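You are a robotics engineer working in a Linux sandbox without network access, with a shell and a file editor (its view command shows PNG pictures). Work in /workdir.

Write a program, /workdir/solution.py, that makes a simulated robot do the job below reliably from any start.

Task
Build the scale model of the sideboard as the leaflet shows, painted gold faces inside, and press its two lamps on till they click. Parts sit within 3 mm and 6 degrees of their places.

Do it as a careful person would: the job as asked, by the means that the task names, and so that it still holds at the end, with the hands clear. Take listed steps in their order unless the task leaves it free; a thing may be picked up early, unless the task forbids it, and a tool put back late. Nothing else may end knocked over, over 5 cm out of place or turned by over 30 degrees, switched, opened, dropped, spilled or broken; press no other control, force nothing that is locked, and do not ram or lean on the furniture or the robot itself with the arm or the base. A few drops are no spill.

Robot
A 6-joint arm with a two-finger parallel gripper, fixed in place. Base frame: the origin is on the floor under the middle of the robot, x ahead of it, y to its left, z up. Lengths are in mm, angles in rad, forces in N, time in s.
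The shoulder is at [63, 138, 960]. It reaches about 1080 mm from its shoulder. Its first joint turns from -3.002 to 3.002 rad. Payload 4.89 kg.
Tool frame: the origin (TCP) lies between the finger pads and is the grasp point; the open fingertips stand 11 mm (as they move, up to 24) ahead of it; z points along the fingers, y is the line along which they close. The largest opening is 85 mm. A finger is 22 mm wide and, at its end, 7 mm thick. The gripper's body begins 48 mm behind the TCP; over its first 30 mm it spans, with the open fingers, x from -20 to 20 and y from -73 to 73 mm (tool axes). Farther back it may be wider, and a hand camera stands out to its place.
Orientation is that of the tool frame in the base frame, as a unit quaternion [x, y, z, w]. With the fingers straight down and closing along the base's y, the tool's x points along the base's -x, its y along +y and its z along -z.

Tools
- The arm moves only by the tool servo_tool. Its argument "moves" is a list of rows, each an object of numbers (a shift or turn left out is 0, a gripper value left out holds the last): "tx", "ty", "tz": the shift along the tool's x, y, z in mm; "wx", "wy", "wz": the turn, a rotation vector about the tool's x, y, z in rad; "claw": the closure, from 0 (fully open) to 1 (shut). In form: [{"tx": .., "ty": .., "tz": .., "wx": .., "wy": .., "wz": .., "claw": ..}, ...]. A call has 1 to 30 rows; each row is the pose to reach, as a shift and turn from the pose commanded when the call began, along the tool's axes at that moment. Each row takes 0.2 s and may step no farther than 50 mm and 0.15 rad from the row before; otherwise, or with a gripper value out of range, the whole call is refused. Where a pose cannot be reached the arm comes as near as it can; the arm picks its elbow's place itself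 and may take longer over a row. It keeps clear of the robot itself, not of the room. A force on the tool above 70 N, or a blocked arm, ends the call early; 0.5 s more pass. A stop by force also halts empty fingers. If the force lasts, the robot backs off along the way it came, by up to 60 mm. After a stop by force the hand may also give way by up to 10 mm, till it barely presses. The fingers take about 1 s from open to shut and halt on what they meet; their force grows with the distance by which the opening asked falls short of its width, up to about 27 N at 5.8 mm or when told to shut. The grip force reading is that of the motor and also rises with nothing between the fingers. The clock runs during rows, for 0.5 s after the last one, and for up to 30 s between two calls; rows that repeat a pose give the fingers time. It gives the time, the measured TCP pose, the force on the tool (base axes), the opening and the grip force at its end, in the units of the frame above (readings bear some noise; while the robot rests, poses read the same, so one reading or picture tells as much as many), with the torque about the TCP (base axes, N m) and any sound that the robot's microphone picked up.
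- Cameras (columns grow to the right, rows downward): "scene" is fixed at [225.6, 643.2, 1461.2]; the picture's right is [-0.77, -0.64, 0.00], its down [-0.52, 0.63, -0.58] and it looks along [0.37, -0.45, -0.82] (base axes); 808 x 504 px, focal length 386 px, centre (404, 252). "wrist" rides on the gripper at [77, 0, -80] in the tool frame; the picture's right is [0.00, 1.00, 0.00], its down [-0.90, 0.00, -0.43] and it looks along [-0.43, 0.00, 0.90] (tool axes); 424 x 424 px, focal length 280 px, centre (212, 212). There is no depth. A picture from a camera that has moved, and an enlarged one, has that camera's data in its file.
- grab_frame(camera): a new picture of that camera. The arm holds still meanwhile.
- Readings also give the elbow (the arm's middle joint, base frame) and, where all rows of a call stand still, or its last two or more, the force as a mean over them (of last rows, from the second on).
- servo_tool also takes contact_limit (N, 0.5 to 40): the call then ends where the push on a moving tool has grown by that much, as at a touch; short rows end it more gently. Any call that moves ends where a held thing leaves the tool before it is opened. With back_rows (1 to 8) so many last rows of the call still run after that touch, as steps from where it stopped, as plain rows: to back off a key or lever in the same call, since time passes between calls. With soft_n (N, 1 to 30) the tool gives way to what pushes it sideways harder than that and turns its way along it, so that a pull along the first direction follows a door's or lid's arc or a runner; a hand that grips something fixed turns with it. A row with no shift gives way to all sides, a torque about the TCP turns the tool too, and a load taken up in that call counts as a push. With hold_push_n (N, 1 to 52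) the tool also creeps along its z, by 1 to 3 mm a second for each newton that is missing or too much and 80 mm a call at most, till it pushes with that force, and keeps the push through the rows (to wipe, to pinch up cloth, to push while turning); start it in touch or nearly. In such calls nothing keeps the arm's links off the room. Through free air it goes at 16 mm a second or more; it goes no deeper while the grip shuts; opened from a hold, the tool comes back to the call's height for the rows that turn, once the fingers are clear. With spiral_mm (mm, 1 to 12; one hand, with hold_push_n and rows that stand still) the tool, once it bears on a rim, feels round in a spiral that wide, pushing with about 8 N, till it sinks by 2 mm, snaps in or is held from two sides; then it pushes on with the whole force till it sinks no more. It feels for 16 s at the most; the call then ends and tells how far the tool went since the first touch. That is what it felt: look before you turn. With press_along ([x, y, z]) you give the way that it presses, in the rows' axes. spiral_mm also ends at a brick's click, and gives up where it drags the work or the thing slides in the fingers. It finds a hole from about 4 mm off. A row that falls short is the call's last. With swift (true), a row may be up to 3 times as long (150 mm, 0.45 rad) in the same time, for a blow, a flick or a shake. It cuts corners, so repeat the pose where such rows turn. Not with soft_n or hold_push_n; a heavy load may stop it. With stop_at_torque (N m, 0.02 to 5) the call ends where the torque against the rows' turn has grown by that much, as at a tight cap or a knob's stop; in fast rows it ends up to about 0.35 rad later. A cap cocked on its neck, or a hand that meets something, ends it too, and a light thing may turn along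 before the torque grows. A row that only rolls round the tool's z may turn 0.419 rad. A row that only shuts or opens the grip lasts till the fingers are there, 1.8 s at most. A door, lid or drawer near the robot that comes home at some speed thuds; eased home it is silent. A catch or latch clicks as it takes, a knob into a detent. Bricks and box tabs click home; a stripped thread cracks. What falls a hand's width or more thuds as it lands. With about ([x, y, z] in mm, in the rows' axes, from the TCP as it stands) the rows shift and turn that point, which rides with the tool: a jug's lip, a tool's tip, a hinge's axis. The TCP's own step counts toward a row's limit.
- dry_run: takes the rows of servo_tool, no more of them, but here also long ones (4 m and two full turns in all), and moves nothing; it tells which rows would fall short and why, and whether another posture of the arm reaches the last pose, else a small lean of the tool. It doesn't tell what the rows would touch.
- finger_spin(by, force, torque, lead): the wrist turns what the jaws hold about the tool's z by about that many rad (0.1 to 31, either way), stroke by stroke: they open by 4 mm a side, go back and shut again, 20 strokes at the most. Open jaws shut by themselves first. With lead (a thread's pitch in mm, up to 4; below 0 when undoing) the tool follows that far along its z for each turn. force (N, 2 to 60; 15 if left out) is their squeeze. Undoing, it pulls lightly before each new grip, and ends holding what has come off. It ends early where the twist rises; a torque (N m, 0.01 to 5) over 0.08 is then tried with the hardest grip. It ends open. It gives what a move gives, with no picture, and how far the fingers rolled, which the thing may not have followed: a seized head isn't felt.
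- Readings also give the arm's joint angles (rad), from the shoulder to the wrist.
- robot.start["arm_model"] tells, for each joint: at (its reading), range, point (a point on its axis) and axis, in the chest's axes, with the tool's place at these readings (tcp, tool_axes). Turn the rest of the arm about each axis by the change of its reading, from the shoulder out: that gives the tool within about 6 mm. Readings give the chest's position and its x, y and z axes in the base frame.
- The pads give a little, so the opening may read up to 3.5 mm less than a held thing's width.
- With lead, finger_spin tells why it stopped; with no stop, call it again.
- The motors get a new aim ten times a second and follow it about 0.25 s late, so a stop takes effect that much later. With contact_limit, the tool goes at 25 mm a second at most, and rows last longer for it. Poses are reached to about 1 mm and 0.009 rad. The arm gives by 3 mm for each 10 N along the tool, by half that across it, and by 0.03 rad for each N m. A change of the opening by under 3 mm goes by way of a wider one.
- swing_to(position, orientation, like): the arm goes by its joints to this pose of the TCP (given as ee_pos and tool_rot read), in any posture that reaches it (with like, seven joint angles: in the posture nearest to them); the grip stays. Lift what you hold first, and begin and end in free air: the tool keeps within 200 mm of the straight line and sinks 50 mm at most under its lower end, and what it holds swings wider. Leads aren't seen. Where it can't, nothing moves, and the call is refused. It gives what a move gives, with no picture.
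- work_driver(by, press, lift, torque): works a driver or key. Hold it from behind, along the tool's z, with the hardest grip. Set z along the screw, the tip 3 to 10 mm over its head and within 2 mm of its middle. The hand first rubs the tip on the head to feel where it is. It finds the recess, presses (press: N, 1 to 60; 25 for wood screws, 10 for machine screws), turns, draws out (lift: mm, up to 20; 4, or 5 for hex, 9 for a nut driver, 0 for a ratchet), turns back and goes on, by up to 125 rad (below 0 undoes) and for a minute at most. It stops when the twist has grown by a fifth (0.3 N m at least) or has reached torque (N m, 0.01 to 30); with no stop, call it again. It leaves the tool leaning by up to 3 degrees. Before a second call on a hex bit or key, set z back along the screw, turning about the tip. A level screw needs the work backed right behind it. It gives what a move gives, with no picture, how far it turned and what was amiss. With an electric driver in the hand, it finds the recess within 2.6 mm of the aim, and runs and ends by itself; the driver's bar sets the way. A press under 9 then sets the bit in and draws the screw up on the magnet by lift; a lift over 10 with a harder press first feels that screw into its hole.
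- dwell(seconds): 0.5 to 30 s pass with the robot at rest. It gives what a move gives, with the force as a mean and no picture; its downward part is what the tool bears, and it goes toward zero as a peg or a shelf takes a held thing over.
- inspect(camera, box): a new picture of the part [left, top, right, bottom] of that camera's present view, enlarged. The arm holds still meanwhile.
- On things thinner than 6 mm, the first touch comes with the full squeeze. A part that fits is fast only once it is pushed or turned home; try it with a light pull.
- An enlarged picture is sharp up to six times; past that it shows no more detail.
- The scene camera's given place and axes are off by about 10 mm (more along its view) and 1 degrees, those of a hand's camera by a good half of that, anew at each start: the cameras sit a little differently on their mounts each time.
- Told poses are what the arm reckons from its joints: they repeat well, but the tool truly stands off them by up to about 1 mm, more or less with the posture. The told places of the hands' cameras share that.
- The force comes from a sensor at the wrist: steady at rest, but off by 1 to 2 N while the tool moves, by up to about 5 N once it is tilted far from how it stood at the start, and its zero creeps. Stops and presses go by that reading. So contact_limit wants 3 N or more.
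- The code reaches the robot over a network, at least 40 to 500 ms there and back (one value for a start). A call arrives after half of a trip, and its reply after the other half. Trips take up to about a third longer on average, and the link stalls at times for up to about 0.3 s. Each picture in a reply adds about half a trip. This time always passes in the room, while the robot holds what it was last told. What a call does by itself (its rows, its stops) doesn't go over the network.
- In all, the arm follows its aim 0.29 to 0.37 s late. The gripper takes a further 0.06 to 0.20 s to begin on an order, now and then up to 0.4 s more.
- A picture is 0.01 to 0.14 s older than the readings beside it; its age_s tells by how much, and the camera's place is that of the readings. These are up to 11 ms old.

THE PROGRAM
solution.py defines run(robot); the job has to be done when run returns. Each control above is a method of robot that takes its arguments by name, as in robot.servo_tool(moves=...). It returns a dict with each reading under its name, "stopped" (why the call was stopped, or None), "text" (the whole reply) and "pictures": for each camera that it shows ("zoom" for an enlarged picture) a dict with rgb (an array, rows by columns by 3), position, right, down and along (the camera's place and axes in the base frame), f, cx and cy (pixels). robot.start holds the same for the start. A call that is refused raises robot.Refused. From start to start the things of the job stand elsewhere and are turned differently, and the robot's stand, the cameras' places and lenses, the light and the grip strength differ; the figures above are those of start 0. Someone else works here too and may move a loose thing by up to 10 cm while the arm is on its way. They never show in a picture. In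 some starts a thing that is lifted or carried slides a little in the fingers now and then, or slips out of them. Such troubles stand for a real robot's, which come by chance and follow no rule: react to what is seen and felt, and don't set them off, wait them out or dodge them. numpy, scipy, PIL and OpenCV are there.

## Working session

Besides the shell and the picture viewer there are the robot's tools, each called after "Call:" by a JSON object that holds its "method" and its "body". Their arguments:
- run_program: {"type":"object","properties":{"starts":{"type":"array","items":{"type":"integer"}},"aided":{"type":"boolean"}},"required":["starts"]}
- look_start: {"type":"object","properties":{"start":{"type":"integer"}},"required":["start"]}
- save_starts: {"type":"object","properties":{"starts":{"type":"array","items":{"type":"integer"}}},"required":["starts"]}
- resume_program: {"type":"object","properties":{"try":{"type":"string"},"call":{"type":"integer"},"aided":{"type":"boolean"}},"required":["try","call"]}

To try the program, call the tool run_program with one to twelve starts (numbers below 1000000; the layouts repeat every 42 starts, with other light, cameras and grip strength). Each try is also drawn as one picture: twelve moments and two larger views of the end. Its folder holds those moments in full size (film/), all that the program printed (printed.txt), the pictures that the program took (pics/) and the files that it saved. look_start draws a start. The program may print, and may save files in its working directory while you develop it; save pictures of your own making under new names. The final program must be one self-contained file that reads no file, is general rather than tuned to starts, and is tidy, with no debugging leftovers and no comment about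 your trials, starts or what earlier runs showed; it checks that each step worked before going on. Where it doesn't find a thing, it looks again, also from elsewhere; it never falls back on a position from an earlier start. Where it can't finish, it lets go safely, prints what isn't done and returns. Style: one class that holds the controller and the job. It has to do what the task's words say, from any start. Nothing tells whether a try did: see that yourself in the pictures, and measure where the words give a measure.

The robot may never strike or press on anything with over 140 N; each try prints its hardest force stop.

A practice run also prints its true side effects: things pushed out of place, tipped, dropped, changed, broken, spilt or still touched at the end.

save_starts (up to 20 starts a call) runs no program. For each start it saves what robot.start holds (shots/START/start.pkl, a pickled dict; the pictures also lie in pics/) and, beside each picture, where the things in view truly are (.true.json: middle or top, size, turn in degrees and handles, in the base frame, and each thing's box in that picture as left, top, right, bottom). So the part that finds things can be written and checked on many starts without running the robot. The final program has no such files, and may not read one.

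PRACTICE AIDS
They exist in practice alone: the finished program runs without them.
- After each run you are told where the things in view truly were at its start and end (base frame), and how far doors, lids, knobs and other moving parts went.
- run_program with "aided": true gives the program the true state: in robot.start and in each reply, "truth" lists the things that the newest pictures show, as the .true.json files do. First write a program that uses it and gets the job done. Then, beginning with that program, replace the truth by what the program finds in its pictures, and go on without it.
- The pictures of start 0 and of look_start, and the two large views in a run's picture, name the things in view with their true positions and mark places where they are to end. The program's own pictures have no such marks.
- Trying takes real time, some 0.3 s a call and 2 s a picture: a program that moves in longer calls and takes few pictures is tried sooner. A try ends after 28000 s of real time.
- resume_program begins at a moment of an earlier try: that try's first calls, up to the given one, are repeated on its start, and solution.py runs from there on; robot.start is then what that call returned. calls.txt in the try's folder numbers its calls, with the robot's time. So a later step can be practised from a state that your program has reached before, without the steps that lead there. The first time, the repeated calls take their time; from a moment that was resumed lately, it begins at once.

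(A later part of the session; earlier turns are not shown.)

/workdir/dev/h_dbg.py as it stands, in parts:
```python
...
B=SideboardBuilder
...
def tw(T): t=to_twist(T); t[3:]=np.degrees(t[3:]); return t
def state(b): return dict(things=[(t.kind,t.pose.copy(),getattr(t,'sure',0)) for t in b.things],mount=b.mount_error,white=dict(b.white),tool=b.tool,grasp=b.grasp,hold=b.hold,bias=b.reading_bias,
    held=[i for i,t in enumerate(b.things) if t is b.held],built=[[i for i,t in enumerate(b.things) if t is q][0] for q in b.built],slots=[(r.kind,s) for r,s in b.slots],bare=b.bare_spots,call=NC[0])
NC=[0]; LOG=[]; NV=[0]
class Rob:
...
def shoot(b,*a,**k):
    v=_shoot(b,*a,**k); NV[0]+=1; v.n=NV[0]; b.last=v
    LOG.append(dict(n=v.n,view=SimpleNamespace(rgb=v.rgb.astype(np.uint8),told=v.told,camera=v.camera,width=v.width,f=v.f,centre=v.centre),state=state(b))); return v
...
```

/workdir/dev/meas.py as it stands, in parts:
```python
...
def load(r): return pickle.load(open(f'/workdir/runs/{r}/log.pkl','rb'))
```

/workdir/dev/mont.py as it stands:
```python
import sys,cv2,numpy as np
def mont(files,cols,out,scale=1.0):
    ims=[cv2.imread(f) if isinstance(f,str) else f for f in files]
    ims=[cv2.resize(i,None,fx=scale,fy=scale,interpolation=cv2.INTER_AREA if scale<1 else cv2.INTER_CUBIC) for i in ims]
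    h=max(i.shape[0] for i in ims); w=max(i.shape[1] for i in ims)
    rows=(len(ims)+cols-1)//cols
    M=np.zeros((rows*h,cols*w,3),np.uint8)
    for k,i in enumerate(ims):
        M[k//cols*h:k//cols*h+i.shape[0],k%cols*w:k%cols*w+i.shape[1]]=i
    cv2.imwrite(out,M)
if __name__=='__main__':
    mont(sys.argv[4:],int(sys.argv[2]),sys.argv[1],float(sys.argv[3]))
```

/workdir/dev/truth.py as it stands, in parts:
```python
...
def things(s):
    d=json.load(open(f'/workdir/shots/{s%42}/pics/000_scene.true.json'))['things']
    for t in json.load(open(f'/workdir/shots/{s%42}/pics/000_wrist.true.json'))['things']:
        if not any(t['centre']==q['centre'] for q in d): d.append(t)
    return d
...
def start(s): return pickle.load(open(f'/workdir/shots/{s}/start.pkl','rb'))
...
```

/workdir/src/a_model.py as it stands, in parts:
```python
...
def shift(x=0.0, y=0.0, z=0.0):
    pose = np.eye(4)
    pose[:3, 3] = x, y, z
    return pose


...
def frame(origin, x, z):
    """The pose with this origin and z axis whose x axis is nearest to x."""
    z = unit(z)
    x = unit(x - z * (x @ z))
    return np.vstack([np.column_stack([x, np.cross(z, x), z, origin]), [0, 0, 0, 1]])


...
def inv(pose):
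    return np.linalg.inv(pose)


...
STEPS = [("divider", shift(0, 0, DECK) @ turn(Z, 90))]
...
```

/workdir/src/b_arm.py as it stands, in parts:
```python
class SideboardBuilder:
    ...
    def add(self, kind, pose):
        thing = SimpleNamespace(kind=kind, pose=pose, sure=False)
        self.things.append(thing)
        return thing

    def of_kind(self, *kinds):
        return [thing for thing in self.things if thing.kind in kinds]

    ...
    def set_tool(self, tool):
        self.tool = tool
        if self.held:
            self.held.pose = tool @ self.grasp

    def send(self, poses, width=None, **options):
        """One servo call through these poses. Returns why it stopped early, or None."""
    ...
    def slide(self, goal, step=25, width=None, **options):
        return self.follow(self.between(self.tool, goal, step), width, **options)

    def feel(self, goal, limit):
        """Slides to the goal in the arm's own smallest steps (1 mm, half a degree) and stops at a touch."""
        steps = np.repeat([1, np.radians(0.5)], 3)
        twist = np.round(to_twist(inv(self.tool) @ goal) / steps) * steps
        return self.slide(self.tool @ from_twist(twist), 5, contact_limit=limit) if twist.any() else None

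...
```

```bash
cd /workdir && cat src/e_survey.py src/f_job.py dev/h_dbg.py; ls runs/013_start6 | head -120
```

```text
    # ------------------------------------------------------------------ the first look round

    def calibrate(self, views):
        """Finds how the hand camera really sits on its mount, from views of the base."""
        start, corners = self.base.pose, np.array(LINES["base"])[:, 0]
        sights = []
        for view in views:
            self.base.pose = start
            if self.fit([self.base], [view], (20, 20, 20, 1.5, 1.5, 2), tries=4000) > 0.6:
                sights.append((view, self.project(view, self.eye(view), apply(self.base.pose, corners))))
        if len(sights) < 4:
            raise Trouble("the base is not seen clearly enough")

        def misses(values):
            self.base.pose = start @ shift(*values[:3]) @ turn(Z, values[3])
            self.mount_error = from_twist(values[4:] / [1, 1, 1, 200, 200, 200])
            return np.ravel([self.project(view, self.eye(view), apply(self.base.pose, corners)) - pixels
                             for view, pixels in sights])

        misses(least_squares(misses, np.zeros(10), loss="soft_l1").x)
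        score = self.fit([self.base], views, (3, 3, 3, 0.01, 0.01, 1), tries=0, mount_spread=(3, 3, 3, 1, 1, 1))
        self.bench.pose = shift(z=self.base.pose[2, 3])
        return score

    @staticmethod
    def variants(thing):
        """The kinds and poses that could be mistaken for this one."""
        if thing.kind not in PANELS:
            return [(thing.kind, thing.pose)]
        turns = [np.eye(4)] + [turn(Z, 180)] * (thing.kind != "divider")
        if thing.pose[2, 2] < 0.7:
            turns += [flip @ turn(Y, 180) for flip in turns]
        return [(kind, thing.pose @ shift(z=PANEL_HEIGHT / 2) @ flip @ shift(z=-PANEL_HEIGHT / 2))
                for kind in (DOORS if thing.kind in DOORS else [thing.kind]) for flip in turns]

    def identify(self, thing, views, spread, variants=None):
        """Fits each variant of a thing, keeps the best and returns its score for edges and paint together."""
        results = []
        for thing.kind, thing.pose in variants or self.variants(thing):
            score = self.fit([thing], views, spread) * (0.5 + 0.5 * self.likeness(thing, views))
            results.append((score, thing.kind, thing.pose))
        score, thing.kind, thing.pose = max(results, key=lambda result: result[0])
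        return score

    def search(self, thing, views, grid, spread, count=3):
        """Looks all over the grid for a thing, moves it to the likeliest place and returns its score."""
        known = [other for other in self.others(thing, self.bench) if other.kind not in RACKS or thing.kind in RACKS]
        guesses = []
        for paint, length, breadth, height, pose in PATCHES[thing.kind]:
            plan = self.plan_view(views, paint, grid, height, known)
            for patch in self.match_patch(plan, grid, length, breadth, count):
                if patch[:3, 1] @ self.outward(patch[:3, 3]) < 0:
                    patch = patch @ turn(Z, 180)
                guesses += [(thing.kind, shift(z=self.bench.pose[2, 3] + height) @ patch @ turn(Z, yaw) @ pose)
                            for yaw in ((0, 180) if thing.kind in PANELS else (0,))]
        return self.identify(thing, views, spread, guesses) if guesses else 0.0

    def find_leaflet(self, views, grid):
        """The leaflet's foot is the long straight side that the largest patch of paper turns to the robot."""
        paper = (self.plan_view(views, "paper", grid, 5, [self.base]) > 0.6).astype(np.uint8)
        _, labels, stats, _ = cv2.connectedComponentsWithStats(cv2.morphologyEx(paper, cv2.MORPH_CLOSE, np.ones((7, 7))))
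        if len(stats) < 2:
            return
        patch = labels == 1 + np.argmax(stats[1:, cv2.CC_STAT_AREA])
        points = np.column_stack([grid[0][patch], grid[1][patch], np.full(patch.sum(), self.bench.pose[2, 3])])
        feet = []
        for yaw in range(-45, 46, 2):
            axes = frame(np.zeros(3), np.cross(self.outward(points.mean(0)), Z), Z) @ turn(Z, yaw)
            x, y, z = apply(inv(axes), points).T
            front = np.percentile(y, 0.5)
            foot = x[y < front + 30]
            feet.append((len(foot), [axes @ shift(middle, front, z[0]) for middle in (foot.min() + 210, foot.max() - 210)]))
        guesses = [("leaflet", pose) for _, poses in sorted(feet, key=lambda foot: -foot[0])[:3] for pose in poses]
        self.identify(self.add(*guesses[0]), views, (30, 20, 1, 1, 0.5, 5), guesses)

    def look_down(self, target, heading=None, tilt=10):
        """A wide picture from high above the bench."""
        self.go_to_see(target, 435 / np.cos(np.radians(tilt)), heading, tilt, floor=320)
        return self.shoot()

    def find_base(self):
        """Finds the base from high above: first where the fixed camera suggests, then all along the bench."""
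        scene = self.make_view(self.robot.start["pictures"]["scene"], "scene")
        grid = self.grid_round(SHOULDER + 200 * X, 900, 5)
        paint, length, breadth, height, _ = PATCHES["base"][0]
        hints = self.match_patch(self.plan_view([scene], paint, grid, height), grid, length, breadth, 2)
        places = [hint[:3, 3] for hint in hints] + [apply(turn(Z, yaw), 700 * X) for yaw in (0, 30, 60, -30, 90, -60)]
        base = SimpleNamespace(kind="base", pose=np.eye(4))
        for place in places:
            place = np.r_[place[:2], BENCH_HEIGHT]
            try:
                view = self.look_down(place)
            except Trouble:
                continue
            if self.search(base, [view], self.grid_round(place, 330, 4), (15, 15, 15, 0.01, 0.01, 4)) > 0.7:
                self.base = self.add("base", base.pose)
                return view
        raise Trouble("the base is not to be seen")

    def survey(self):
        """Finds the base, calibrates the hand camera on it and maps the rest of the bench."""
        self.bench.pose = shift(z=BENCH_HEIGHT - 20)
        self.set_width(OPEN)
        views = [self.find_base()]
        origin, close = self.base.pose, []
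        for swing, tilt in ((0, 8), (85, 28), (85, -2), (0, 45), (-85, -2), (-85, 28)):
            self.go_to_see(self.middle(self.base), 260, apply(turn(Z, swing), origin[:3, 1]), tilt, self.base, floor=170)
            close.append(self.shoot())
        self.calibrate(close)
        self.built = [self.base]
        origin = self.base.pose
        for x, y, tilt in ((280, -20, 10), (280, 220, 32), (0, 220, 32), (-320, 220, 32), (-320, -20, 10)):
            views.append(self.look_down(apply(origin, [x, y, 0]), origin[:3, 1], tilt))
        self.white["wrist"] = np.median([view.grey[:2] for view in views if self.colours(view) is not None], axis=0)
        grid = self.grid_round(origin[:3, 3], 580, 4)
        self.find_leaflet(views, grid)
        for kind in RACKS:
            if self.search(self.add(kind, np.eye(4)), views, grid, (12, 12, 1, 0.1, 0.1, 5)) < 0.45:
                self.things.pop()
        for rack in self.of_kind(*RACK_SLOTS):
            self.read_rack(rack, views + close)
        for kind in ("shelf", "top", "lamp", "divider", "end panel", "back panel") + DOORS:
            while len(self.of_kind(kind)) < sum(step == kind for step, _ in STEPS):
                part = self.add(kind, shift(z=-1000))
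                part.sure = self.search(part, views, grid, self.spread(kind, True)) > 0.55 and kind not in PANELS
        bare = np.nan_to_num(self.plan_view(views, "bare", grid, 0)).astype(np.float32)
        free = cv2.blur(bare, (27, 27))[::8, ::8] > 0.96
        self.bare_spots = [np.array([x, y, origin[2, 3]]) for x, y in zip(*(g[::8, ::8][free] for g in grid))]

    @staticmethod
    def spread(kind, resting):
        """How far a part may be from a rough guess: resting level on something, or lying any old how."""
        if resting and kind not in PANELS:
            return 10, 10, 1.5, 1, 1, 0.1 if kind == "lamp" else 7
        return 10, 10, 9, 10, 7, 10

    def read_rack(self, rack, views):
        """Finds which panels stand in a rack's slots, and which way round."""
        kind, count, places = RACK_SLOTS[rack.kind]
        self.go_to_see(self.middle(rack) + 35 * Z, 250, self.base.pose[:3, 1], 45, rack)
        views = [self.shoot()] + (views if kind not in DOORS else [])
        slots = [rack.pose @ shift(x, y, RACK) @ turn(Z, yaw) for x, y, yaw in places]
        panels = [self.add(kind, slot) for slot in slots]
        scores = [self.identify(part, views, (5, 3, 0.3, 0.3, 0.3, 2)) for part in panels]
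        for rank, index in enumerate(np.argsort(scores)[::-1]):
            if rank < count and scores[index] > 0.35:
                panels[index].sure = True
                slots[index] = panels[index].pose
            else:
                self.things = self.others(panels[index])
        self.slots += [(rack, slot) for slot in slots]

    # ------------------------------------------------------------------ finding a part again

    def study(self, part):
        """Looks closely from two sides at where a part is thought to be; tells whether it is there."""
        views, target = [], self.middle(part)
        distance = 170 + SHAPES[part.kind][0][1][0]
        for swing, tilt in ((-50, 25), (50, 25)):
            self.go_to_see(target, distance, apply(turn(Z, swing), self.outward(target)), tilt, part)
            views.append(self.shoot(part, 25))
        part.sure = self.identify(part, views, self.spread(part.kind, False)) > 0.45
        return part.sure

    def locate(self, part):
        """Finds a part: where it was last seen, then round there, then all over the bench."""
        origin, kind, last = self.base.pose, part.kind, part.pose
        rounds = [[apply(origin, [x, y, 0]) for x in xs] for y, xs in ((-40, (-320, 0, 280)), (190, (250, 0, -250)))]
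        if last[2, 3] > 0:
            if self.study(part):
                return
            rounds.insert(0, [np.r_[last[:2, 3], origin[2, 3]]])
        for places in rounds:
            views = []
            for place in places:
                self.go_to_see(place, 340, tilt=5, floor=200)
                views.append(self.shoot())
            grid = self.grid_round(np.mean(places, axis=0), 100 + 160 * len(places), 4)
            part.kind, part.pose = kind, last
            if self.search(part, views, grid, self.spread(kind, False), 4) > 0.2 and self.study(part):
                return
        part.kind, part.pose = kind, last
        raise Trouble(f"the {kind} is not to be found")

    # ------------------------------------------------------------------ planning a move

    def room(self, part, pose, hold, entries=()):
        """The least room for the hand that grips a part at this pose, opens there and comes by these entries."""
        tool = pose @ hold.pose
        opened = [tool @ shift(z=-STAND_OFF * share) for share in (1, 0.6, 0.3, 0)]
        shut = [tool, shift(z=35) @ tool] + [pose @ entry @ hold.pose for entry in entries]
        points, margins = self.hand_cloud(hold.width)
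        if (apply(tool, points)[:, 2] - margins).min() < self.bench.pose[2, 3] + 0.5 or self.reach_margin(*opened, *shut) < 0:
            return -np.inf
        boxes, least = self.boxes_of(self.others(part, self.bench)), np.inf
        for tools, width in ((opened, hold.width + SPARE_WIDTH), (shut, hold.width)):
            for probe in tools:
                least = min(least, self.clearance(probe, self.hand_cloud(width), boxes))
                if least < 0.5:
                    return -np.inf
        return least

    def usable_holds(self, part, pose):
        """The holds that can take a part from this pose, each with the room that it has."""
        rooms = [(hold, self.room(part, pose, hold)) for hold in holds(part.kind) if (pose @ hold.pose)[2, 2] < -0.45]
        return [(hold, room) for hold, room in rooms if room > 0]

    def best_move(self, part, usable, targets):
        """The best pair of a hold and a target, each target being (things, pose from the first, entries)."""
        best, best_worth = None, -np.inf
        for (hold, room), target in itertools.product(usable, targets):
            things, place, entries = target
            pose = things[0].pose @ place
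            tools = part.pose @ hold.pose, pose @ hold.pose
            if min(room, 6) - hold.cost <= best_worth or tools[1][2, 2] > -0.3:
                continue
            strain = 6 * max(0, 0.3 - self.reach_margin(*tools)) + 0.3 * abs(self.joints_for(tools[1])[5])
            if min(room, 6) - hold.cost - strain > best_worth:
                worth = min(room, 6, self.room(part, pose, hold, entries)) - hold.cost - strain
                if worth > best_worth:
                    best, best_worth = (hold, target), worth
        return best

    def stands(self, part):
        """Places where a panel can be stood upright to get a new grip on it."""
        free = [(rack, slot) for rack, slot in self.slots if part.kind in DOORS and rack.kind == "door rack"
                and all(np.linalg.norm(other.pose[:3, 3] - slot[:3, 3]) > 25 for other in self.others(part, rack))]
        return [([rack], inv(rack.pose) @ slot @ turn(Z, spin), [shift(z=TAB + 5)]) for rack, slot in free for spin in (0, 180)]

    def rests(self, part):
        """Places on the bare bench where a part can be laid down, the roomiest and nearest first."""
        spots, skin = np.array(self.bare_spots), self.skin(SHAPES[part.kind], 6)
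        boxes = self.boxes_of(self.others(part, self.bench))
        room = self.distance(spots + 10 * Z, boxes, 110.0)
        order = np.argsort(0.1 * np.linalg.norm(spots - self.base.pose[:3, 3], axis=1) - room)
        rest = np.eye(4) if part.pose[2, 2] > 0.7 and part.kind not in PANELS else part.pose.copy()
        rest[:3, 3] = 0
        rest = shift(*-apply(rest, SHAPES[part.kind][0][0][:3, 3]) * [1, 1, 0]) @ rest
        rest = shift(z=-apply(rest, skin)[:, 2].min()) @ rest
        for spot, yaw in itertools.product(spots[order[:60:4]], range(0, 360, 30)):
            pose = shift(*spot) @ turn(Z, yaw) @ rest
            if self.distance(apply(pose, skin), boxes).min() > 20:
                yield [self.bench], inv(self.bench.pose) @ pose, [inv(pose) @ shift(z=12) @ pose]

    def plan(self, part, seat):
        """How to get a part to its seat: straight there, or first to a place that allows a better grip."""
        seats = [(self.built, seat @ turn(Z, spin), ENTRIES[part.kind]) for spin in SPINS.get(part.kind, (0,))]
        usable = [(self.hold, 6)] if self.held else self.usable_holds(part, part.pose)
        move = self.best_move(part, usable, seats) or self.best_move(part, usable, self.stands(part))
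        if move or not usable:
            return move
        for target in self.rests(part):
            move = self.best_move(part, usable, [target])
            laid = self.bench.pose @ target[1]
            if move and self.best_move(part, self.usable_holds(part, laid), seats + self.stands(part)):
                return move
        return None

    # ------------------------------------------------------------------ taking and placing

    def take(self, part, hold):
        """Goes over a part, looks whether it is still there, grips it and lifts it."""
        self.travel(part.pose @ hold.pose @ shift(z=-STAND_OFF), hold.width + SPARE_WIDTH)
        seen_at = part.pose
        if self.fit([part], [self.shoot(part)], (4, 4, 0.5, 0.5, 0.5, 0.1 if part.kind == "lamp" else 3)) < 0.4:
            part.pose, part.sure = seen_at, False
            raise Trouble(f"the {part.kind} is no longer where it was")
        goal = part.pose @ hold.pose
        self.slide(goal @ shift(z=12 - STAND_OFF))
        self.feel(goal, 6)
        if np.linalg.norm(self.tool[:3, 3] - goal[:3, 3]) < 3.5:
            self.set_width(0)
        if abs(self.width - hold.width) > 3:
            part.sure = False
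            self.let_go(hold)
            raise Trouble(f"the fingers missed the {part.kind}")
        self.held, self.hold = part, hold
        self.square_grasp(inv(self.tool) @ part.pose)
        if self.feel(shift(z=35) @ self.tool, 15):
            raise Trouble(f"the {part.kind} is caught")

    def square_grasp(self, grasp):
        """Sets the held part's pose in the tool frame, squarely between the pads."""
        twist = to_twist(grasp @ self.hold.pose) * [1, 0, 1, 0, 1, 0]
        self.grasp = from_twist(twist) @ inv(self.hold.pose)
        self.set_tool(self.tool)

    def take_aim(self, things, slip):
        """Measures the held part and what it is to go on in one picture; it may have slipped by `slip` mm."""
        self.square_grasp(self.grasp)
        view = self.shoot(self.held, 20)
        if things[0] is not self.bench:
            self.fit(things, [view], (2, 2, 0.1, 0.01, 0.01, 0.3))
        score = self.fit([self.held], [view], (slip, 1, slip, 0.7, 1.5 * slip, 0.7), about=self.tool, tries=3200)
        self.grasp = inv(self.tool) @ self.held.pose
        return score

    def let_go(self, hold):
        self.held = None
        self.set_width(hold.width + SPARE_WIDTH)
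        self.feel(self.tool @ shift(z=-STAND_OFF), 12)

    def push_home(self, part, goal):
        """Lowers the held part till it bears; returns how high it then stands over its place."""
        for _ in range(3):
            before = part.pose[2, 3]
            self.feel(shift(z=-5) @ goal @ inv(self.grasp), 10)
            if part.pose[2, 3] - goal[2, 3] < 1.5 or before - part.pose[2, 3] < 1:
                break
        return part.pose[2, 3] - goal[2, 3]

    def press_on(self, part, goal):
        """Presses the held lamp down on its peg; tells whether it clicked."""
        if self.push_home(part, goal) > PEG - 1.5:
            return False
        self.feel(shift(z=-12) @ goal @ inv(self.grasp), 30)
        return "click" in self.reading["text"]

    def put(self, part, target):
        """Carries the held part to a target, feels it in and lets go."""
        things, place, entries = target

        def tool_at(entry):
            return things[0].pose @ place @ entry @ inv(self.grasp)

        self.travel(shift(z=25) @ tool_at(entries[0]))
        self.take_aim(things, 8)
        for aside in ((0, 0), (0.8, 0), (-0.8, 0), (0, -1), (0, 1)):
            if self.feel(tool_at(entries[0]), 8):
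                raise Trouble(f"something is in the way of the {part.kind}")
            self.take_aim(things, 3)
            path = [self.tool]
            for entry in entries:
                path.append(tool_at(shift(*aside) @ entry))
                if self.feel(path[-1], 10):
                    break
            else:
                goal = things[0].pose @ place @ shift(*aside) @ shift(*entries[-1][:2, 3] / 2 * (things[0] is not self.bench))
                if self.press_on(part, goal) if part.kind == "lamp" else self.push_home(part, goal) < 3:
                    return self.let_go(self.hold)
            for pose in reversed(path):
                self.feel(pose, 15)
        raise Trouble(f"the {part.kind} does not go in")

    def is_seated(self, part, seat):
        """Looks at a part on the model; tells whether it sits in its place."""
        heading = apply(turn(Z, 55 * (part.kind in ("divider", "end panel"))), self.base.pose[:3, 1])
        self.go_to_see(self.middle(part), 170 + SHAPES[part.kind][0][1][0], heading, 42, part)
        view = self.shoot(part, 25)
        self.fit([thing for thing in self.built if thing is not part], [view], (2, 2, 0.1, 0.01, 0.01, 0.3))
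        goal = part.pose = self.base.pose @ seat
        part.sure = self.fit([part], [view], (1.5, 1.5, 8, 3, 3, 0.1 if part.kind == "lamp" else 2), tries=3200) > 0.4
        error = to_twist(inv(goal) @ part.pose)
        return part.sure and np.linalg.norm(error[:3]) < 2.2 and np.degrees(np.linalg.norm(error[3:])) < 4

    # ------------------------------------------------------------------ the job

    def mount(self, kind, seat):
        """One step of the leaflet."""
        loose = [part for part in self.of_kind(kind) if all(part is not done for done in self.built)]
        part = min(loose, key=lambda part: np.linalg.norm(part.pose[:3, 3] - apply(self.base.pose, seat[:3, 3])))
        for _ in range(8):
            try:
                if not self.held and not part.sure:
                    self.locate(part)
                move = self.plan(part, seat)
                if move is None:
                    part.sure = False
                    raise Trouble(f"no way to grip the {kind}")
                hold, target = move
                if not self.held:
                    self.take(part, hold)
                self.put(part, target)
                if target[0] is not self.built:
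                    part.sure = False
                elif self.is_seated(part, target[1]):
                    self.built.append(part)
                    return
            except Trouble as trouble:
                print(f"{trouble}; trying again")
                self.feel(shift(z=30) @ self.tool, 15)
        raise Trouble(f"the {kind} could not be put in its place")

    def run(self):
        try:
            self.survey()
            for kind, seat in STEPS:
                self.mount(kind, seat)
            print("The sideboard is built.")
        except Trouble as trouble:
            print(f"Stopped: {trouble}. Not done:", ", ".join(kind for kind, _ in STEPS[max(len(self.built) - 1, 0):]))


def run(robot):
    SideboardBuilder(robot).run()
import pickle,time,traceback
np.set_printoptions(precision=1,suppress=True,linewidth=170)
B=SideboardBuilder
def _ov(b,view,things,label):
    S=2;im=cv2.resize(np.clip(view.rgb[...,::-1],0,255).astype(np.uint8),None,fx=S,fy=S,interpolation=cv2.INTER_CUBIC)
    for t in things:
        if t.kind=='bench': continue
        _,px,_=b.seen_edges(view,t)
        for x,y in (px+0.5)*S-0.5: cv2.circle(im,(int(x*16),int(y*16)),14,(255,0,255) if t is things[0] else (255,255,0),-1,cv2.LINE_AA,4)
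    cv2.putText(im,label,(4,24),cv2.FONT_HERSHEY_SIMPLEX,0.8,(0,255,255),2,cv2.LINE_AA); return im
def tw(T): t=to_twist(T); t[3:]=np.degrees(t[3:]); return t
def state(b): return dict(things=[(t.kind,t.pose.copy(),getattr(t,'sure',0)) for t in b.things],mount=b.mount_error,white=dict(b.white),tool=b.tool,grasp=b.grasp,hold=b.hold,bias=b.reading_bias,
    held=[i for i,t in enumerate(b.things) if t is b.held],built=[[i for i,t in enumerate(b.things) if t is q][0] for q in b.built],slots=[(r.kind,s) for r,s in b.slots],bare=b.bare_spots,call=NC[0])
NC=[0]; LOG=[]; NV=[0]
class Rob:
    def __init__(s,r): s._r=r; s.start=r.start; s.Refused=r.Refused
    def __getattr__(s,n):
        f=getattr(s._r,n)
        def g(**k):
            NC[0]+=1; r=f(**k)
            if n=='servo_tool' and (r['stopped'] or 'ound' in r['text'] or 'hear' in r['text']): print(f'    #{NC[0]} lim={k.get("contact_limit")} stopped={str(r["stopped"])[:90]} F={np.array(r["force"])} w={r["width"]}',{k:v for k,v in r.items() if 'sound' in k})
            return r
        return g
_shoot=B.shoot
def shoot(b,*a,**k):
    v=_shoot(b,*a,**k); NV[0]+=1; v.n=NV[0]; b.last=v
    LOG.append(dict(n=v.n,view=SimpleNamespace(rgb=v.rgb.astype(np.uint8),told=v.told,camera=v.camera,width=v.width,f=v.f,centre=v.centre),state=state(b))); return v
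B.shoot=shoot
def snap(b,name,first=None):
    th=([first] if first else [])+b.others(first); cv2.imwrite(f'v{b.last.n:03}_{name.replace(" ","")}.jpg',_ov(b,b.last,th,f'{b.last.n} {name}'))
def rel(b,t): T=inv(b.base.pose)@t.pose; return np.r_[T[:3,3],np.degrees(np.arctan2(T[1,0],T[0,0])),np.degrees(np.arccos(np.clip(T[2,2],-1,1)))]
def wrap(name,after):
    f=getattr(B,name)
    def g(b,*a,**k):
        pre=(b.base.pose.copy() if b.base else None); r=f(b,*a,**k); after(b,r,pre,*a); return r
    setattr(B,name,g)
_fit=B.fit
def fit(b,things,views,*a,**k):
    r=_fit(b,things,views,*a,**k); b.scores=(getattr(b,'scores',[])+[round(r,2)])[-2:]
    if traceback.extract_stack()[-2].name=='take': print(f'  pre v{b.last.n} {r:.2f}',rel(b,things[0])); snap(b,'pre '+things[0].kind,things[0])
    return r
B.fit=fit
wrap('survey',lambda b,r,pre:(print('mount',tw(b.mount_error),'base',b.base.pose[:3,3],len(b.bare_spots)),[print(' ',t.kind,rel(b,t),t.sure) for t in b.things[2:] if t.kind not in RACKS]))
wrap('read_rack',lambda b,r,pre,rack,v:snap(b,rack.kind))
wrap('study',lambda b,r,pre,p:(print(f'  study v{b.last.n} {p.kind} {r} {b.scores}',rel(b,p)),snap(b,'study '+p.kind,p)))
wrap('take_aim',lambda b,r,pre,th,slip:(print(f'  aim v{b.last.n} #{NC[0]} {b.scores} grasp',tw(b.grasp@b.hold.pose),'base',tw(inv(pre)@b.base.pose)[[0,1,5]]),snap(b,'aim '+b.held.kind,b.held)))
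wrap('push_home',lambda b,r,pre,p,g:print(f'  home #{NC[0]} {r:.1f}',tw(inv(g)@p.pose),'F',np.array(b.reading['force'])))
wrap('press_on',lambda b,r,pre,p,g:print(f'  press {r}',tw(inv(g)@p.pose),b.reading['text'][:400]))
wrap('is_seated',lambda b,r,pre,p,seat:(print(f'  seated v{b.last.n} {r} {b.scores}',tw(inv(b.base.pose@seat)@p.pose),'t',b.reading['t']),snap(b,'check '+p.kind,p)))
wrap('plan',lambda b,r,pre,p,seat:print(f'{p.kind} #{NC[0]}',None if r is None else (r[0].width,tw(r[0].pose)[:3],(p.pose@r[0].pose)[2,2].round(2),round(r[0].cost,1),r[1][0][0].kind)))
def run(robot):
    b=B(Rob(robot)); t=time.process_time()
    try: b.run()
    except Exception: traceback.print_exc(file=__import__('sys').stdout)
    print('cpu',round(time.process_time()-t),'calls',NC[0],'pics',NV[0])
    pickle.dump(dict(log=LOG,start=robot.start,end=state(b)),open('log.pkl','wb'))
calls.txt
film
film.png
log.pkl
pics
printed.txt
solution.py
v013_doorrack.jpg
v014_endrack.jpg
v015_backrack.jpg
v017_studydivider.jpg
v018_predivider.jpg
v019_aimdivider.jpg
v020_aimdivider.jpg
v021_aimdivider.jpg
v022_checkdivider.jpg
v023_preendpanel.jpg
v024_aimendpanel.jpg
v025_aimendpanel.jpg
v026_checkendpanel.jpg
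v027_preendpanel.jpg
v028_aimendpanel.jpg
v029_aimendpanel.jpg
v030_aimendpanel.jpg
v031_checkendpanel.jpg
v032_preshelf.jpg
v033_aimshelf.jpg
v034_aimshelf.jpg
v035_checkshelf.jpg
v036_preshelf.jpg
v037_aimshelf.jpg
v038_aimshelf.jpg
v039_checkshelf.jpg
v040_prebackpanel.jpg
v041_aimbackpanel.jpg
v042_aimbackpanel.jpg
v043_aimbackpanel.jpg
v044_checkbackpanel.jpg
v045_prebackpanel.jpg
v046_aimbackpanel.jpg
v047_aimbackpanel.jpg
v048_aimbackpanel.jpg
v049_aimbackpanel.jpg
v050_aimbackpanel.jpg
v051_aimbackpanel.jpg
v052_aimbackpanel.jpg
v053_aimbackpanel.jpg
v054_aimbackpanel.jpg
v055_aimbackpanel.jpg
v056_aimbackpanel.jpg
v057_aimbackpanel.jpg
v058_aimbackpanel.jpg
v059_aimbackpanel.jpg
v060_aimbackpanel.jpg
v061_aimbackpanel.jpg
v062_aimbackpanel.jpg
v063_aimbackpanel.jpg
v064_aimbackpanel.jpg
v065_aimbackpanel.jpg
v066_aimbackpanel.jpg
v067_aimbackpanel.jpg
v068_aimbackpanel.jpg
v069_aimbackpanel.jpg
v070_aimbackpanel.jpg
v071_aimbackpanel.jpg
v072_aimbackpanel.jpg
v073_aimbackpanel.jpg
v074_aimbackpanel.jpg
v075_aimbackpanel.jpg
v076_aimbackpanel.jpg
v077_aimbackpanel.jpg
v078_aimbackpanel.jpg
v079_aimbackpanel.jpg
v080_aimbackpanel.jpg
v081_aimbackpanel.jpg
v082_aimbackpanel.jpg
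v083_aimbackpanel.jpg
v084_aimbackpanel.jpg
v085_aimbackpanel.jpg
v086_aimbackpanel.jpg
v087_aimbackpanel.jpg
```

```bash
cd /workdir/runs/013_start6 && python3 ../../dev/mont.py /tmp/m.png 3 0.7 v039*.jpg v040*.jpg v041*.jpg v042*.jpg v043*.jpg v044*.jpg
```

```text
(no output)
```

View /tmp/m.png

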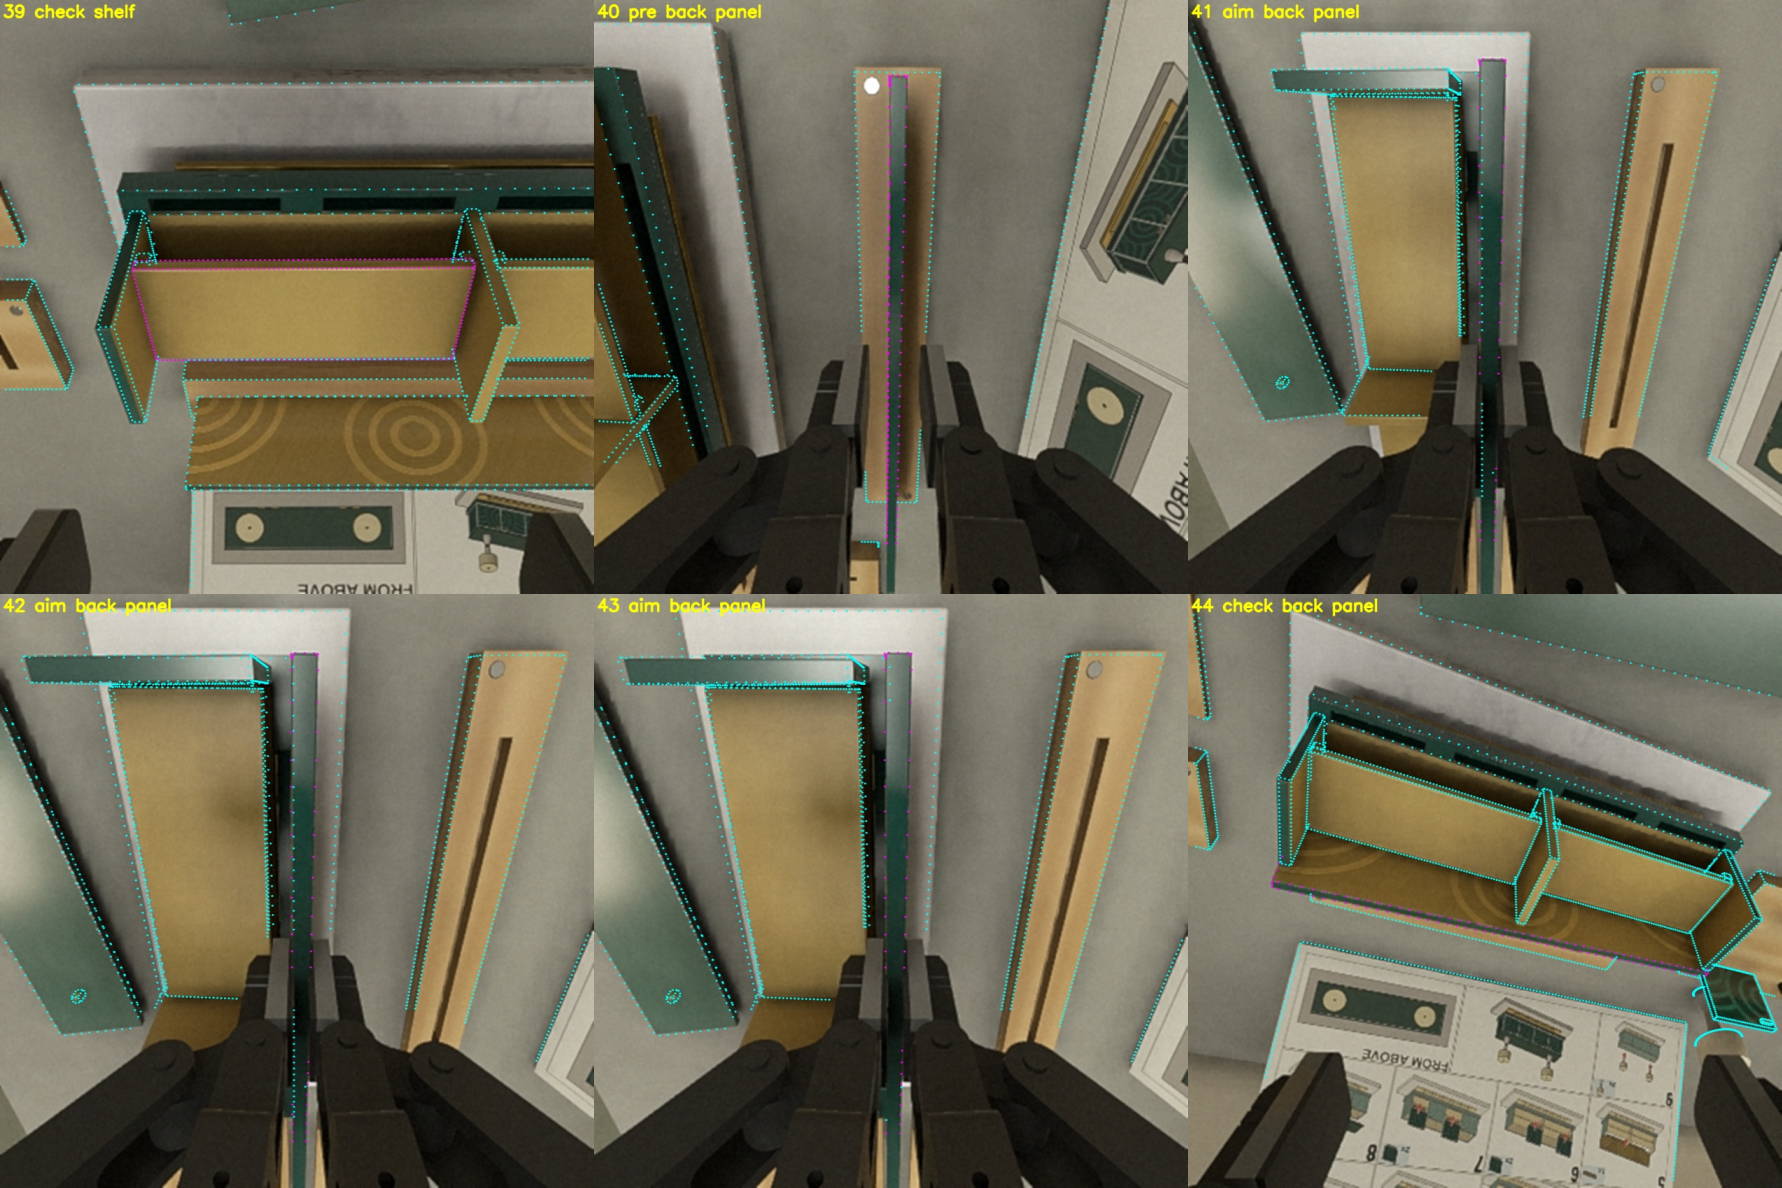

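```bash
cd /workdir/runs/013_start6 && python3 ../../dev/mont.py /tmp/m.png 4 0.5 v045*.jpg v046*.jpg v048*.jpg v051*.jpg v053*.jpg v057*.jpg v059*.jpg v063*.jpg; cd /workdir; cat dev/truth.py; ls shots/6 shots/6/pics; python3 -c "
import json,glob
d=json.load(open(glob.glob('/workdir/shots/6/pics/*scene*.true.json')[0]))
print(json.dumps(d)[:1500])"
```

```text
import json,pickle,numpy as np
U=np.array([1,-1,0])/2**.5; V=np.array([1,1,0])/2**.5; Z=np.array([0,0,1.])
def things(s):
    d=json.load(open(f'/workdir/shots/{s%42}/pics/000_scene.true.json'))['things']
    for t in json.load(open(f'/workdir/shots/{s%42}/pics/000_wrist.true.json'))['things']:
        if not any(t['centre']==q['centre'] for q in d): d.append(t)
    return d
def origin(s):
    lp=[t for t in things(s) if t['name']=='long model panel'][0]
    o=np.array(lp['centre'])-130*V; o[2]=740; return o
def start(s): return pickle.load(open(f'/workdir/shots/{s}/start.pkl','rb'))
LEAF={6:(815,752,-45),0:(804,630,-42),2:(824,560,-45),4:(847,609,-51),5:(826,515,-54),9:(860,434,-33),12:(892,675,-34),13:(855,679,-49),16:(802,688,-60),18:(795,814,-41),19:(713,725,-58)}
import glob
from types import SimpleNamespace
def data(s):
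    d=pickle.load(open(glob.glob(f'/workdir/runs/01[12]_start{s}/data.pkl')[0],'rb'))
    for v in d['high']+d['cal']: v.rgb=v.rgb.astype(np.float32)
    return d
shots/6:
pics
start.pkl

shots/6/pics:
000_scene.json
000_scene.png
000_scene.true.json
000_wrist.json
000_wrist.png
000_wrist.true.json
{"time_s": 0.0, "things": [{"name": "model end panel", "centre": [861.0, 384.0, 782.0], "size": [49.0, 10.0, 72.0], "yaw": 45.0, "tilt": 0, "foot_top_z": [746.0, 818.0], "box": [212, 174, 250, 201]}, {"name": "model end panel", "centre": [949.0, 295.0, 782.0], "size": [49.0, 10.0, 72.0], "yaw": -135.0, "tilt": 0, "foot_top_z": [746.0, 818.0], "box": [200, 136, 236, 164]}, {"name": "model divider", "centre": [654.0, 268.0, 747.0], "size": [49.0, 15.0, 72.0], "yaw": 126.0, "tilt": 98, "foot_top_z": [735.0, 760.0], "box": [327, 170, 359, 196]}, {"name": "model shelf", "centre": [781.0, 288.0, 757.0], "size": [119.0, 45.0, 5.0], "yaw": 44.0, "tilt": 0, "foot_top_z": [755.0, 760.0], "box": [262, 158, 317, 189]}, {"name": "model shelf", "centre": [849.0, 219.0, 757.0], "size": [119.0, 45.0, 5.0], "yaw": 45.0, "tilt": 0, "foot_top_z": [755.0, 760.0], "box": [251, 132, 303, 161]}, {"name": "long model panel", "centre": [732.0, 576.0, 782.0], "size": [256.0, 5.0, 72.0], "yaw": -45.0, "tilt": 0, "foot_top_z": [746.0, 818.0], "box": [212, 225, 267, 352]}, {"name": "left-hand model door", "centre": [470.0, 696.0, 782.0], "size": [63.0, 7.0, 72.0], "yaw": -45.0, "tilt": 0, "foot_top_z": [746.0, 818.0], "box": [332, 382, 357, 425]}, {"name": "left-hand model door", "centre": [480.0, 798.0, 782.0], "size": [63.0, 7.0, 72.0], "yaw": -45.0, "tilt": 0, "foot_top_z": [746.0, 818.0], "box": [296, 447, 326, 504]}, {"name": "right-hand model door", "centre": [399.0, 767.0, 782.0], "size": [63.0, 7
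```

View /tmp/m.png

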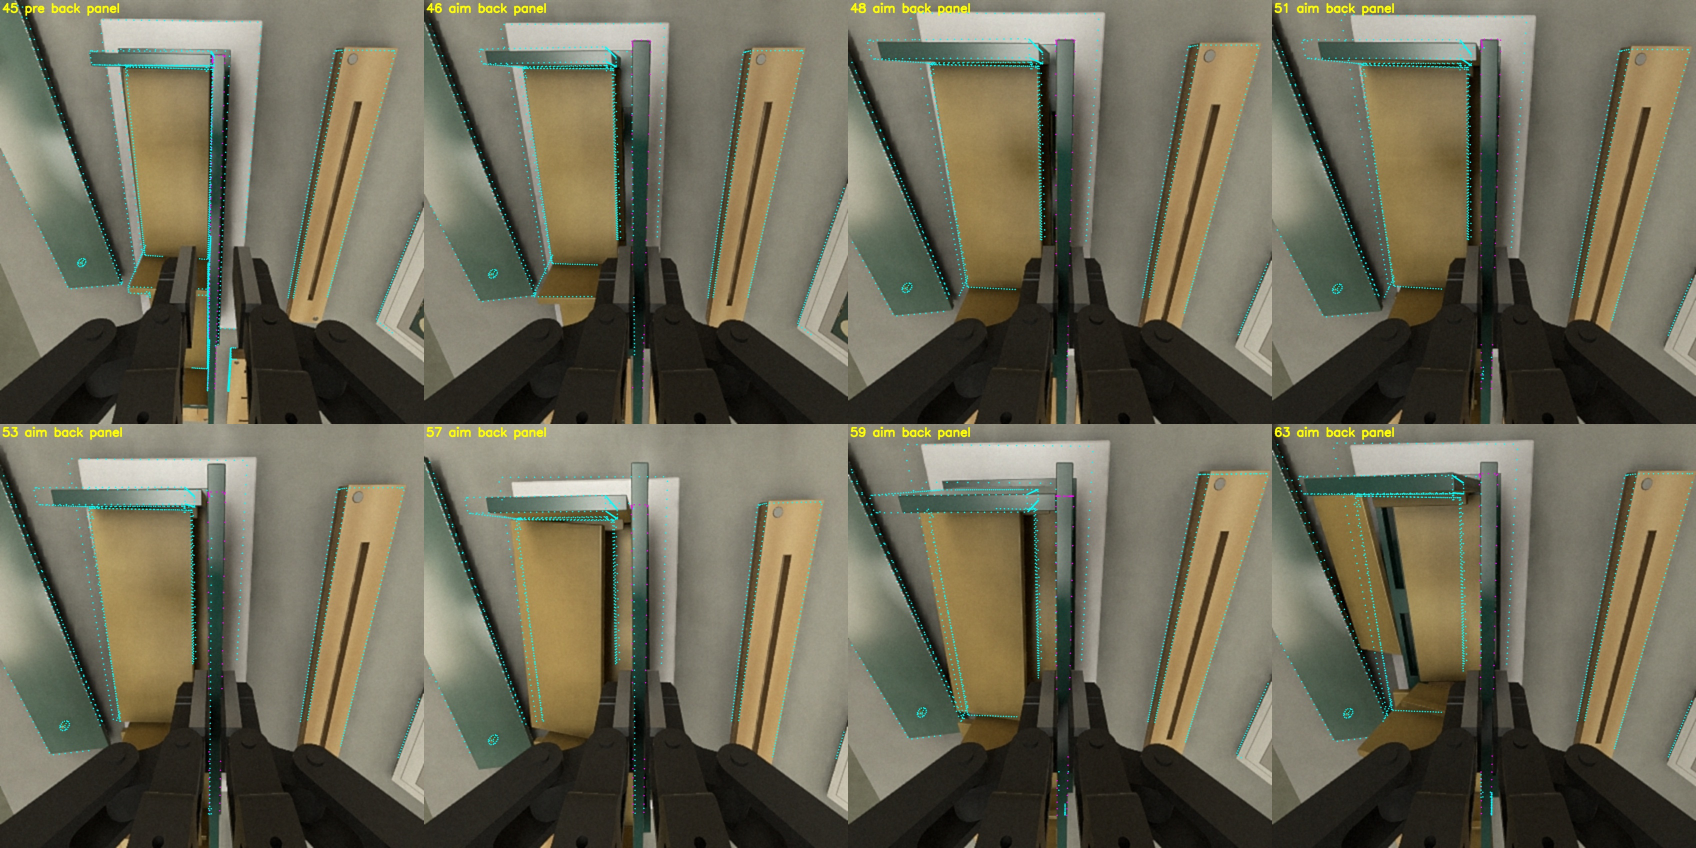

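```bash
cd /workdir
cat dev/build.py; head -70 runs/013_start6/calls.txt | tail -22 | cut -c1-200
cat > dev/mkres.py <<'E'
# usage: mkres.py rundir viewnumber  -> dev/h_res.py (restores the builder's state at that picture)
import sys,pickle,base64,zlib
d=pickle.load(open(f'/workdir/runs/{sys.argv[1]}/log.pkl','rb'))
st=[l for l in d['log'] if l['n']==int(sys.argv[2])][0]['state']
p=d['start']['pictures']['wrist'] if 'wrist' in d['start']['pictures'] else d['wrist0']
import numpy as np
def plain(o):
    if isinstance(o,np.ndarray): return ('nd',o.tolist())
    if isinstance(o,np.generic): return o.item()
    if isinstance(o,dict): return {k:plain(v) for k,v in o.items()}
    if isinstance(o,list): return [plain(v) for v in o]
    if isinstance(o,tuple): return tuple(plain(v) for v in o)
    if type(o).__name__=='SimpleNamespace': return ('ns',plain(vars(o)))
    return o
st['wrist']={k:(v if k!='rgb' else v.shape) for k,v in p.items()}; st['n']=int(sys.argv[2])
open('/workdir/dev/h_res.py','w').write('import base64,zlib,pickle\nRES=pickle.loads(zlib.decompress(base64.b64decode(%r)))\n'%base64.b64encode(zlib.compress(pickle.dumps(plain(st)))))
print('call',st['call'],'held',st['held'],'built',st['built'])
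E
python3 dev/mkres.py 013_start6 25
```

```text
import sys,glob
src=''.join(open(f).read() for f in sorted(glob.glob('/workdir/src/*.py')))
open('/workdir/dev/prog.py','w').write(src)
for f in sys.argv[1:]: src+='\n\n'+open(f).read()
open('/workdir/solution.py','w').write(src)
49 99.0 s inspect
50 100.2 s servo_tool
51 101.6 s servo_tool
52 102.8 s servo_tool
53 103.9 s servo_tool
54 104.8 s servo_tool
55 105.8 s servo_tool
56 105.9 s inspect
57 107.1 s servo_tool
58 108.5 s servo_tool
59 110.1 s servo_tool
60 111.2 s servo_tool
61 113.8 s servo_tool
62 116.8 s servo_tool
63 116.8 s inspect
64 121.3 s servo_tool
65 124.9 s servo_tool
66 128.2 s servo_tool
67 128.4 s inspect
68 129.5 s servo_tool
69 131.4 s servo_tool
70 132.7 s servo_tool
call 77 held [11] built [1, 19]
```

```bash
cd /workdir && python3 - <<'E'
s=open('dev/h_dbg.py').read()
i=s.index('def run(robot):')
s=s[:i]+'''def unplain(o):
    if isinstance(o,tuple) and len(o)==2 and isinstance(o[0],str) and o[0]=='nd': return np.array(o[1])
    if isinstance(o,tuple) and len(o)==2 and isinstance(o[0],str) and o[0]=='ns': return SimpleNamespace(**unplain(o[1]))
    if isinstance(o,dict): return {k:unplain(v) for k,v in o.items()}
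    if isinstance(o,(list,tuple)): return type(o)(unplain(v) for v in o)
    return o
def restore(rob):
    st=unplain(RES); w=dict(st['wrist']); w['rgb']=np.zeros(w['rgb'],np.uint8)
    rob.start=dict(rob.start); rob.start['pictures']=dict(wrist=w); b=B(rob)
    b.things=[]
    for k,p,s in st['things']: b.add(k,p).sure=s
    b.bench=b.things[0]; b.base=b.things[1]; b.mount_error=st['mount']; b.white=st['white']; b.tool=b.measured=st['tool']; b.grasp=st['grasp']; b.hold=st['hold']; b.reading_bias=st['bias']
    b.held=b.things[st['held'][0]] if st['held'] else None; b.built=[b.things[i] for i in st['built']]; b.slots=[(b.of_kind(k)[0],s) for k,s in st['slots']]; b.bare_spots=st['bare']
    NC[0]=st['call']; NV[0]=st['n']; B.survey=lambda b:None
    return b
def run(robot):
    rob=Rob(robot); b=restore(rob) if 'RES' in globals() else B(rob); t=time.process_time()
    try: globals().get('experiment',B.run)(b)
    except Exception: traceback.print_exc(file=__import__('sys').stdout)
    print('cpu',round(time.process_time()-t),'calls',NC[0],'pics',NV[0])
    pickle.dump(dict(log=LOG,start=rob.start,end=state(b)),open('log.pkl','wb'))
'''
open('dev/h_dbg.py','w').write(s)
E
cat > dev/x1.py <<'E'
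def experiment(b):
    np.set_printoptions(precision=2)
    part=b.held; seat=[s for k,s in STEPS if k=='end panel'][0]
    b.base.pose=shift(639.8,485.3,740.4)@frame(np.zeros(3),b.base.pose[:3,0],Z)
    b.grasp=shift(-0.5)@inv(b.hold.pose); b.set_tool(b.tool)
    goal=b.base.pose@seat
    QUIET[0]=1
    for off in [(0,y) for y in (-3,-2,-1,0,1,2,3)]+[(x,0) for x in (-3,-2,-1,1,2,3)]:
        b.feel(goal@shift(*off,13)@inv(b.grasp),8); b.shoot(part)
        e=tw(inv(goal)@part.pose@shift(z=-10)); t0=b.tool
        f0=np.array(b.robot.dwell(seconds=0.5)['force'])
        b.feel(b.tool@shift(z=18),6); z1=tw(inv(goal)@part.pose)[2]
        b.send([b.tool]*4,hold_push_n=10); r=b.reading
        print(off,'tab',e[:2],'z6 %.1f'%z1,'z10',tw(inv(goal)@part.pose)[:3],'F',goal[:3,:3].T@(np.array(r['force'])-f0),'T',goal[:3,:3].T@np.array(r['wrist_torque']))
        if off==(0,-2): print(r['text'])
        b.slide(t0)
E
python3 - <<'E'
s=open('/workdir/dev/h_dbg.py').read()
s=s.replace("NC=[0];","QUIET=[0]; NC=[0];").replace("if n=='servo_tool' and (r","if n=='servo_tool' and not QUIET[0] and (r")
open('/workdir/dev/h_dbg.py','w').write(s)
E
python3 dev/build.py dev/h_res.py dev/h_dbg.py dev/x1.py
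```

```text
(no output)
```

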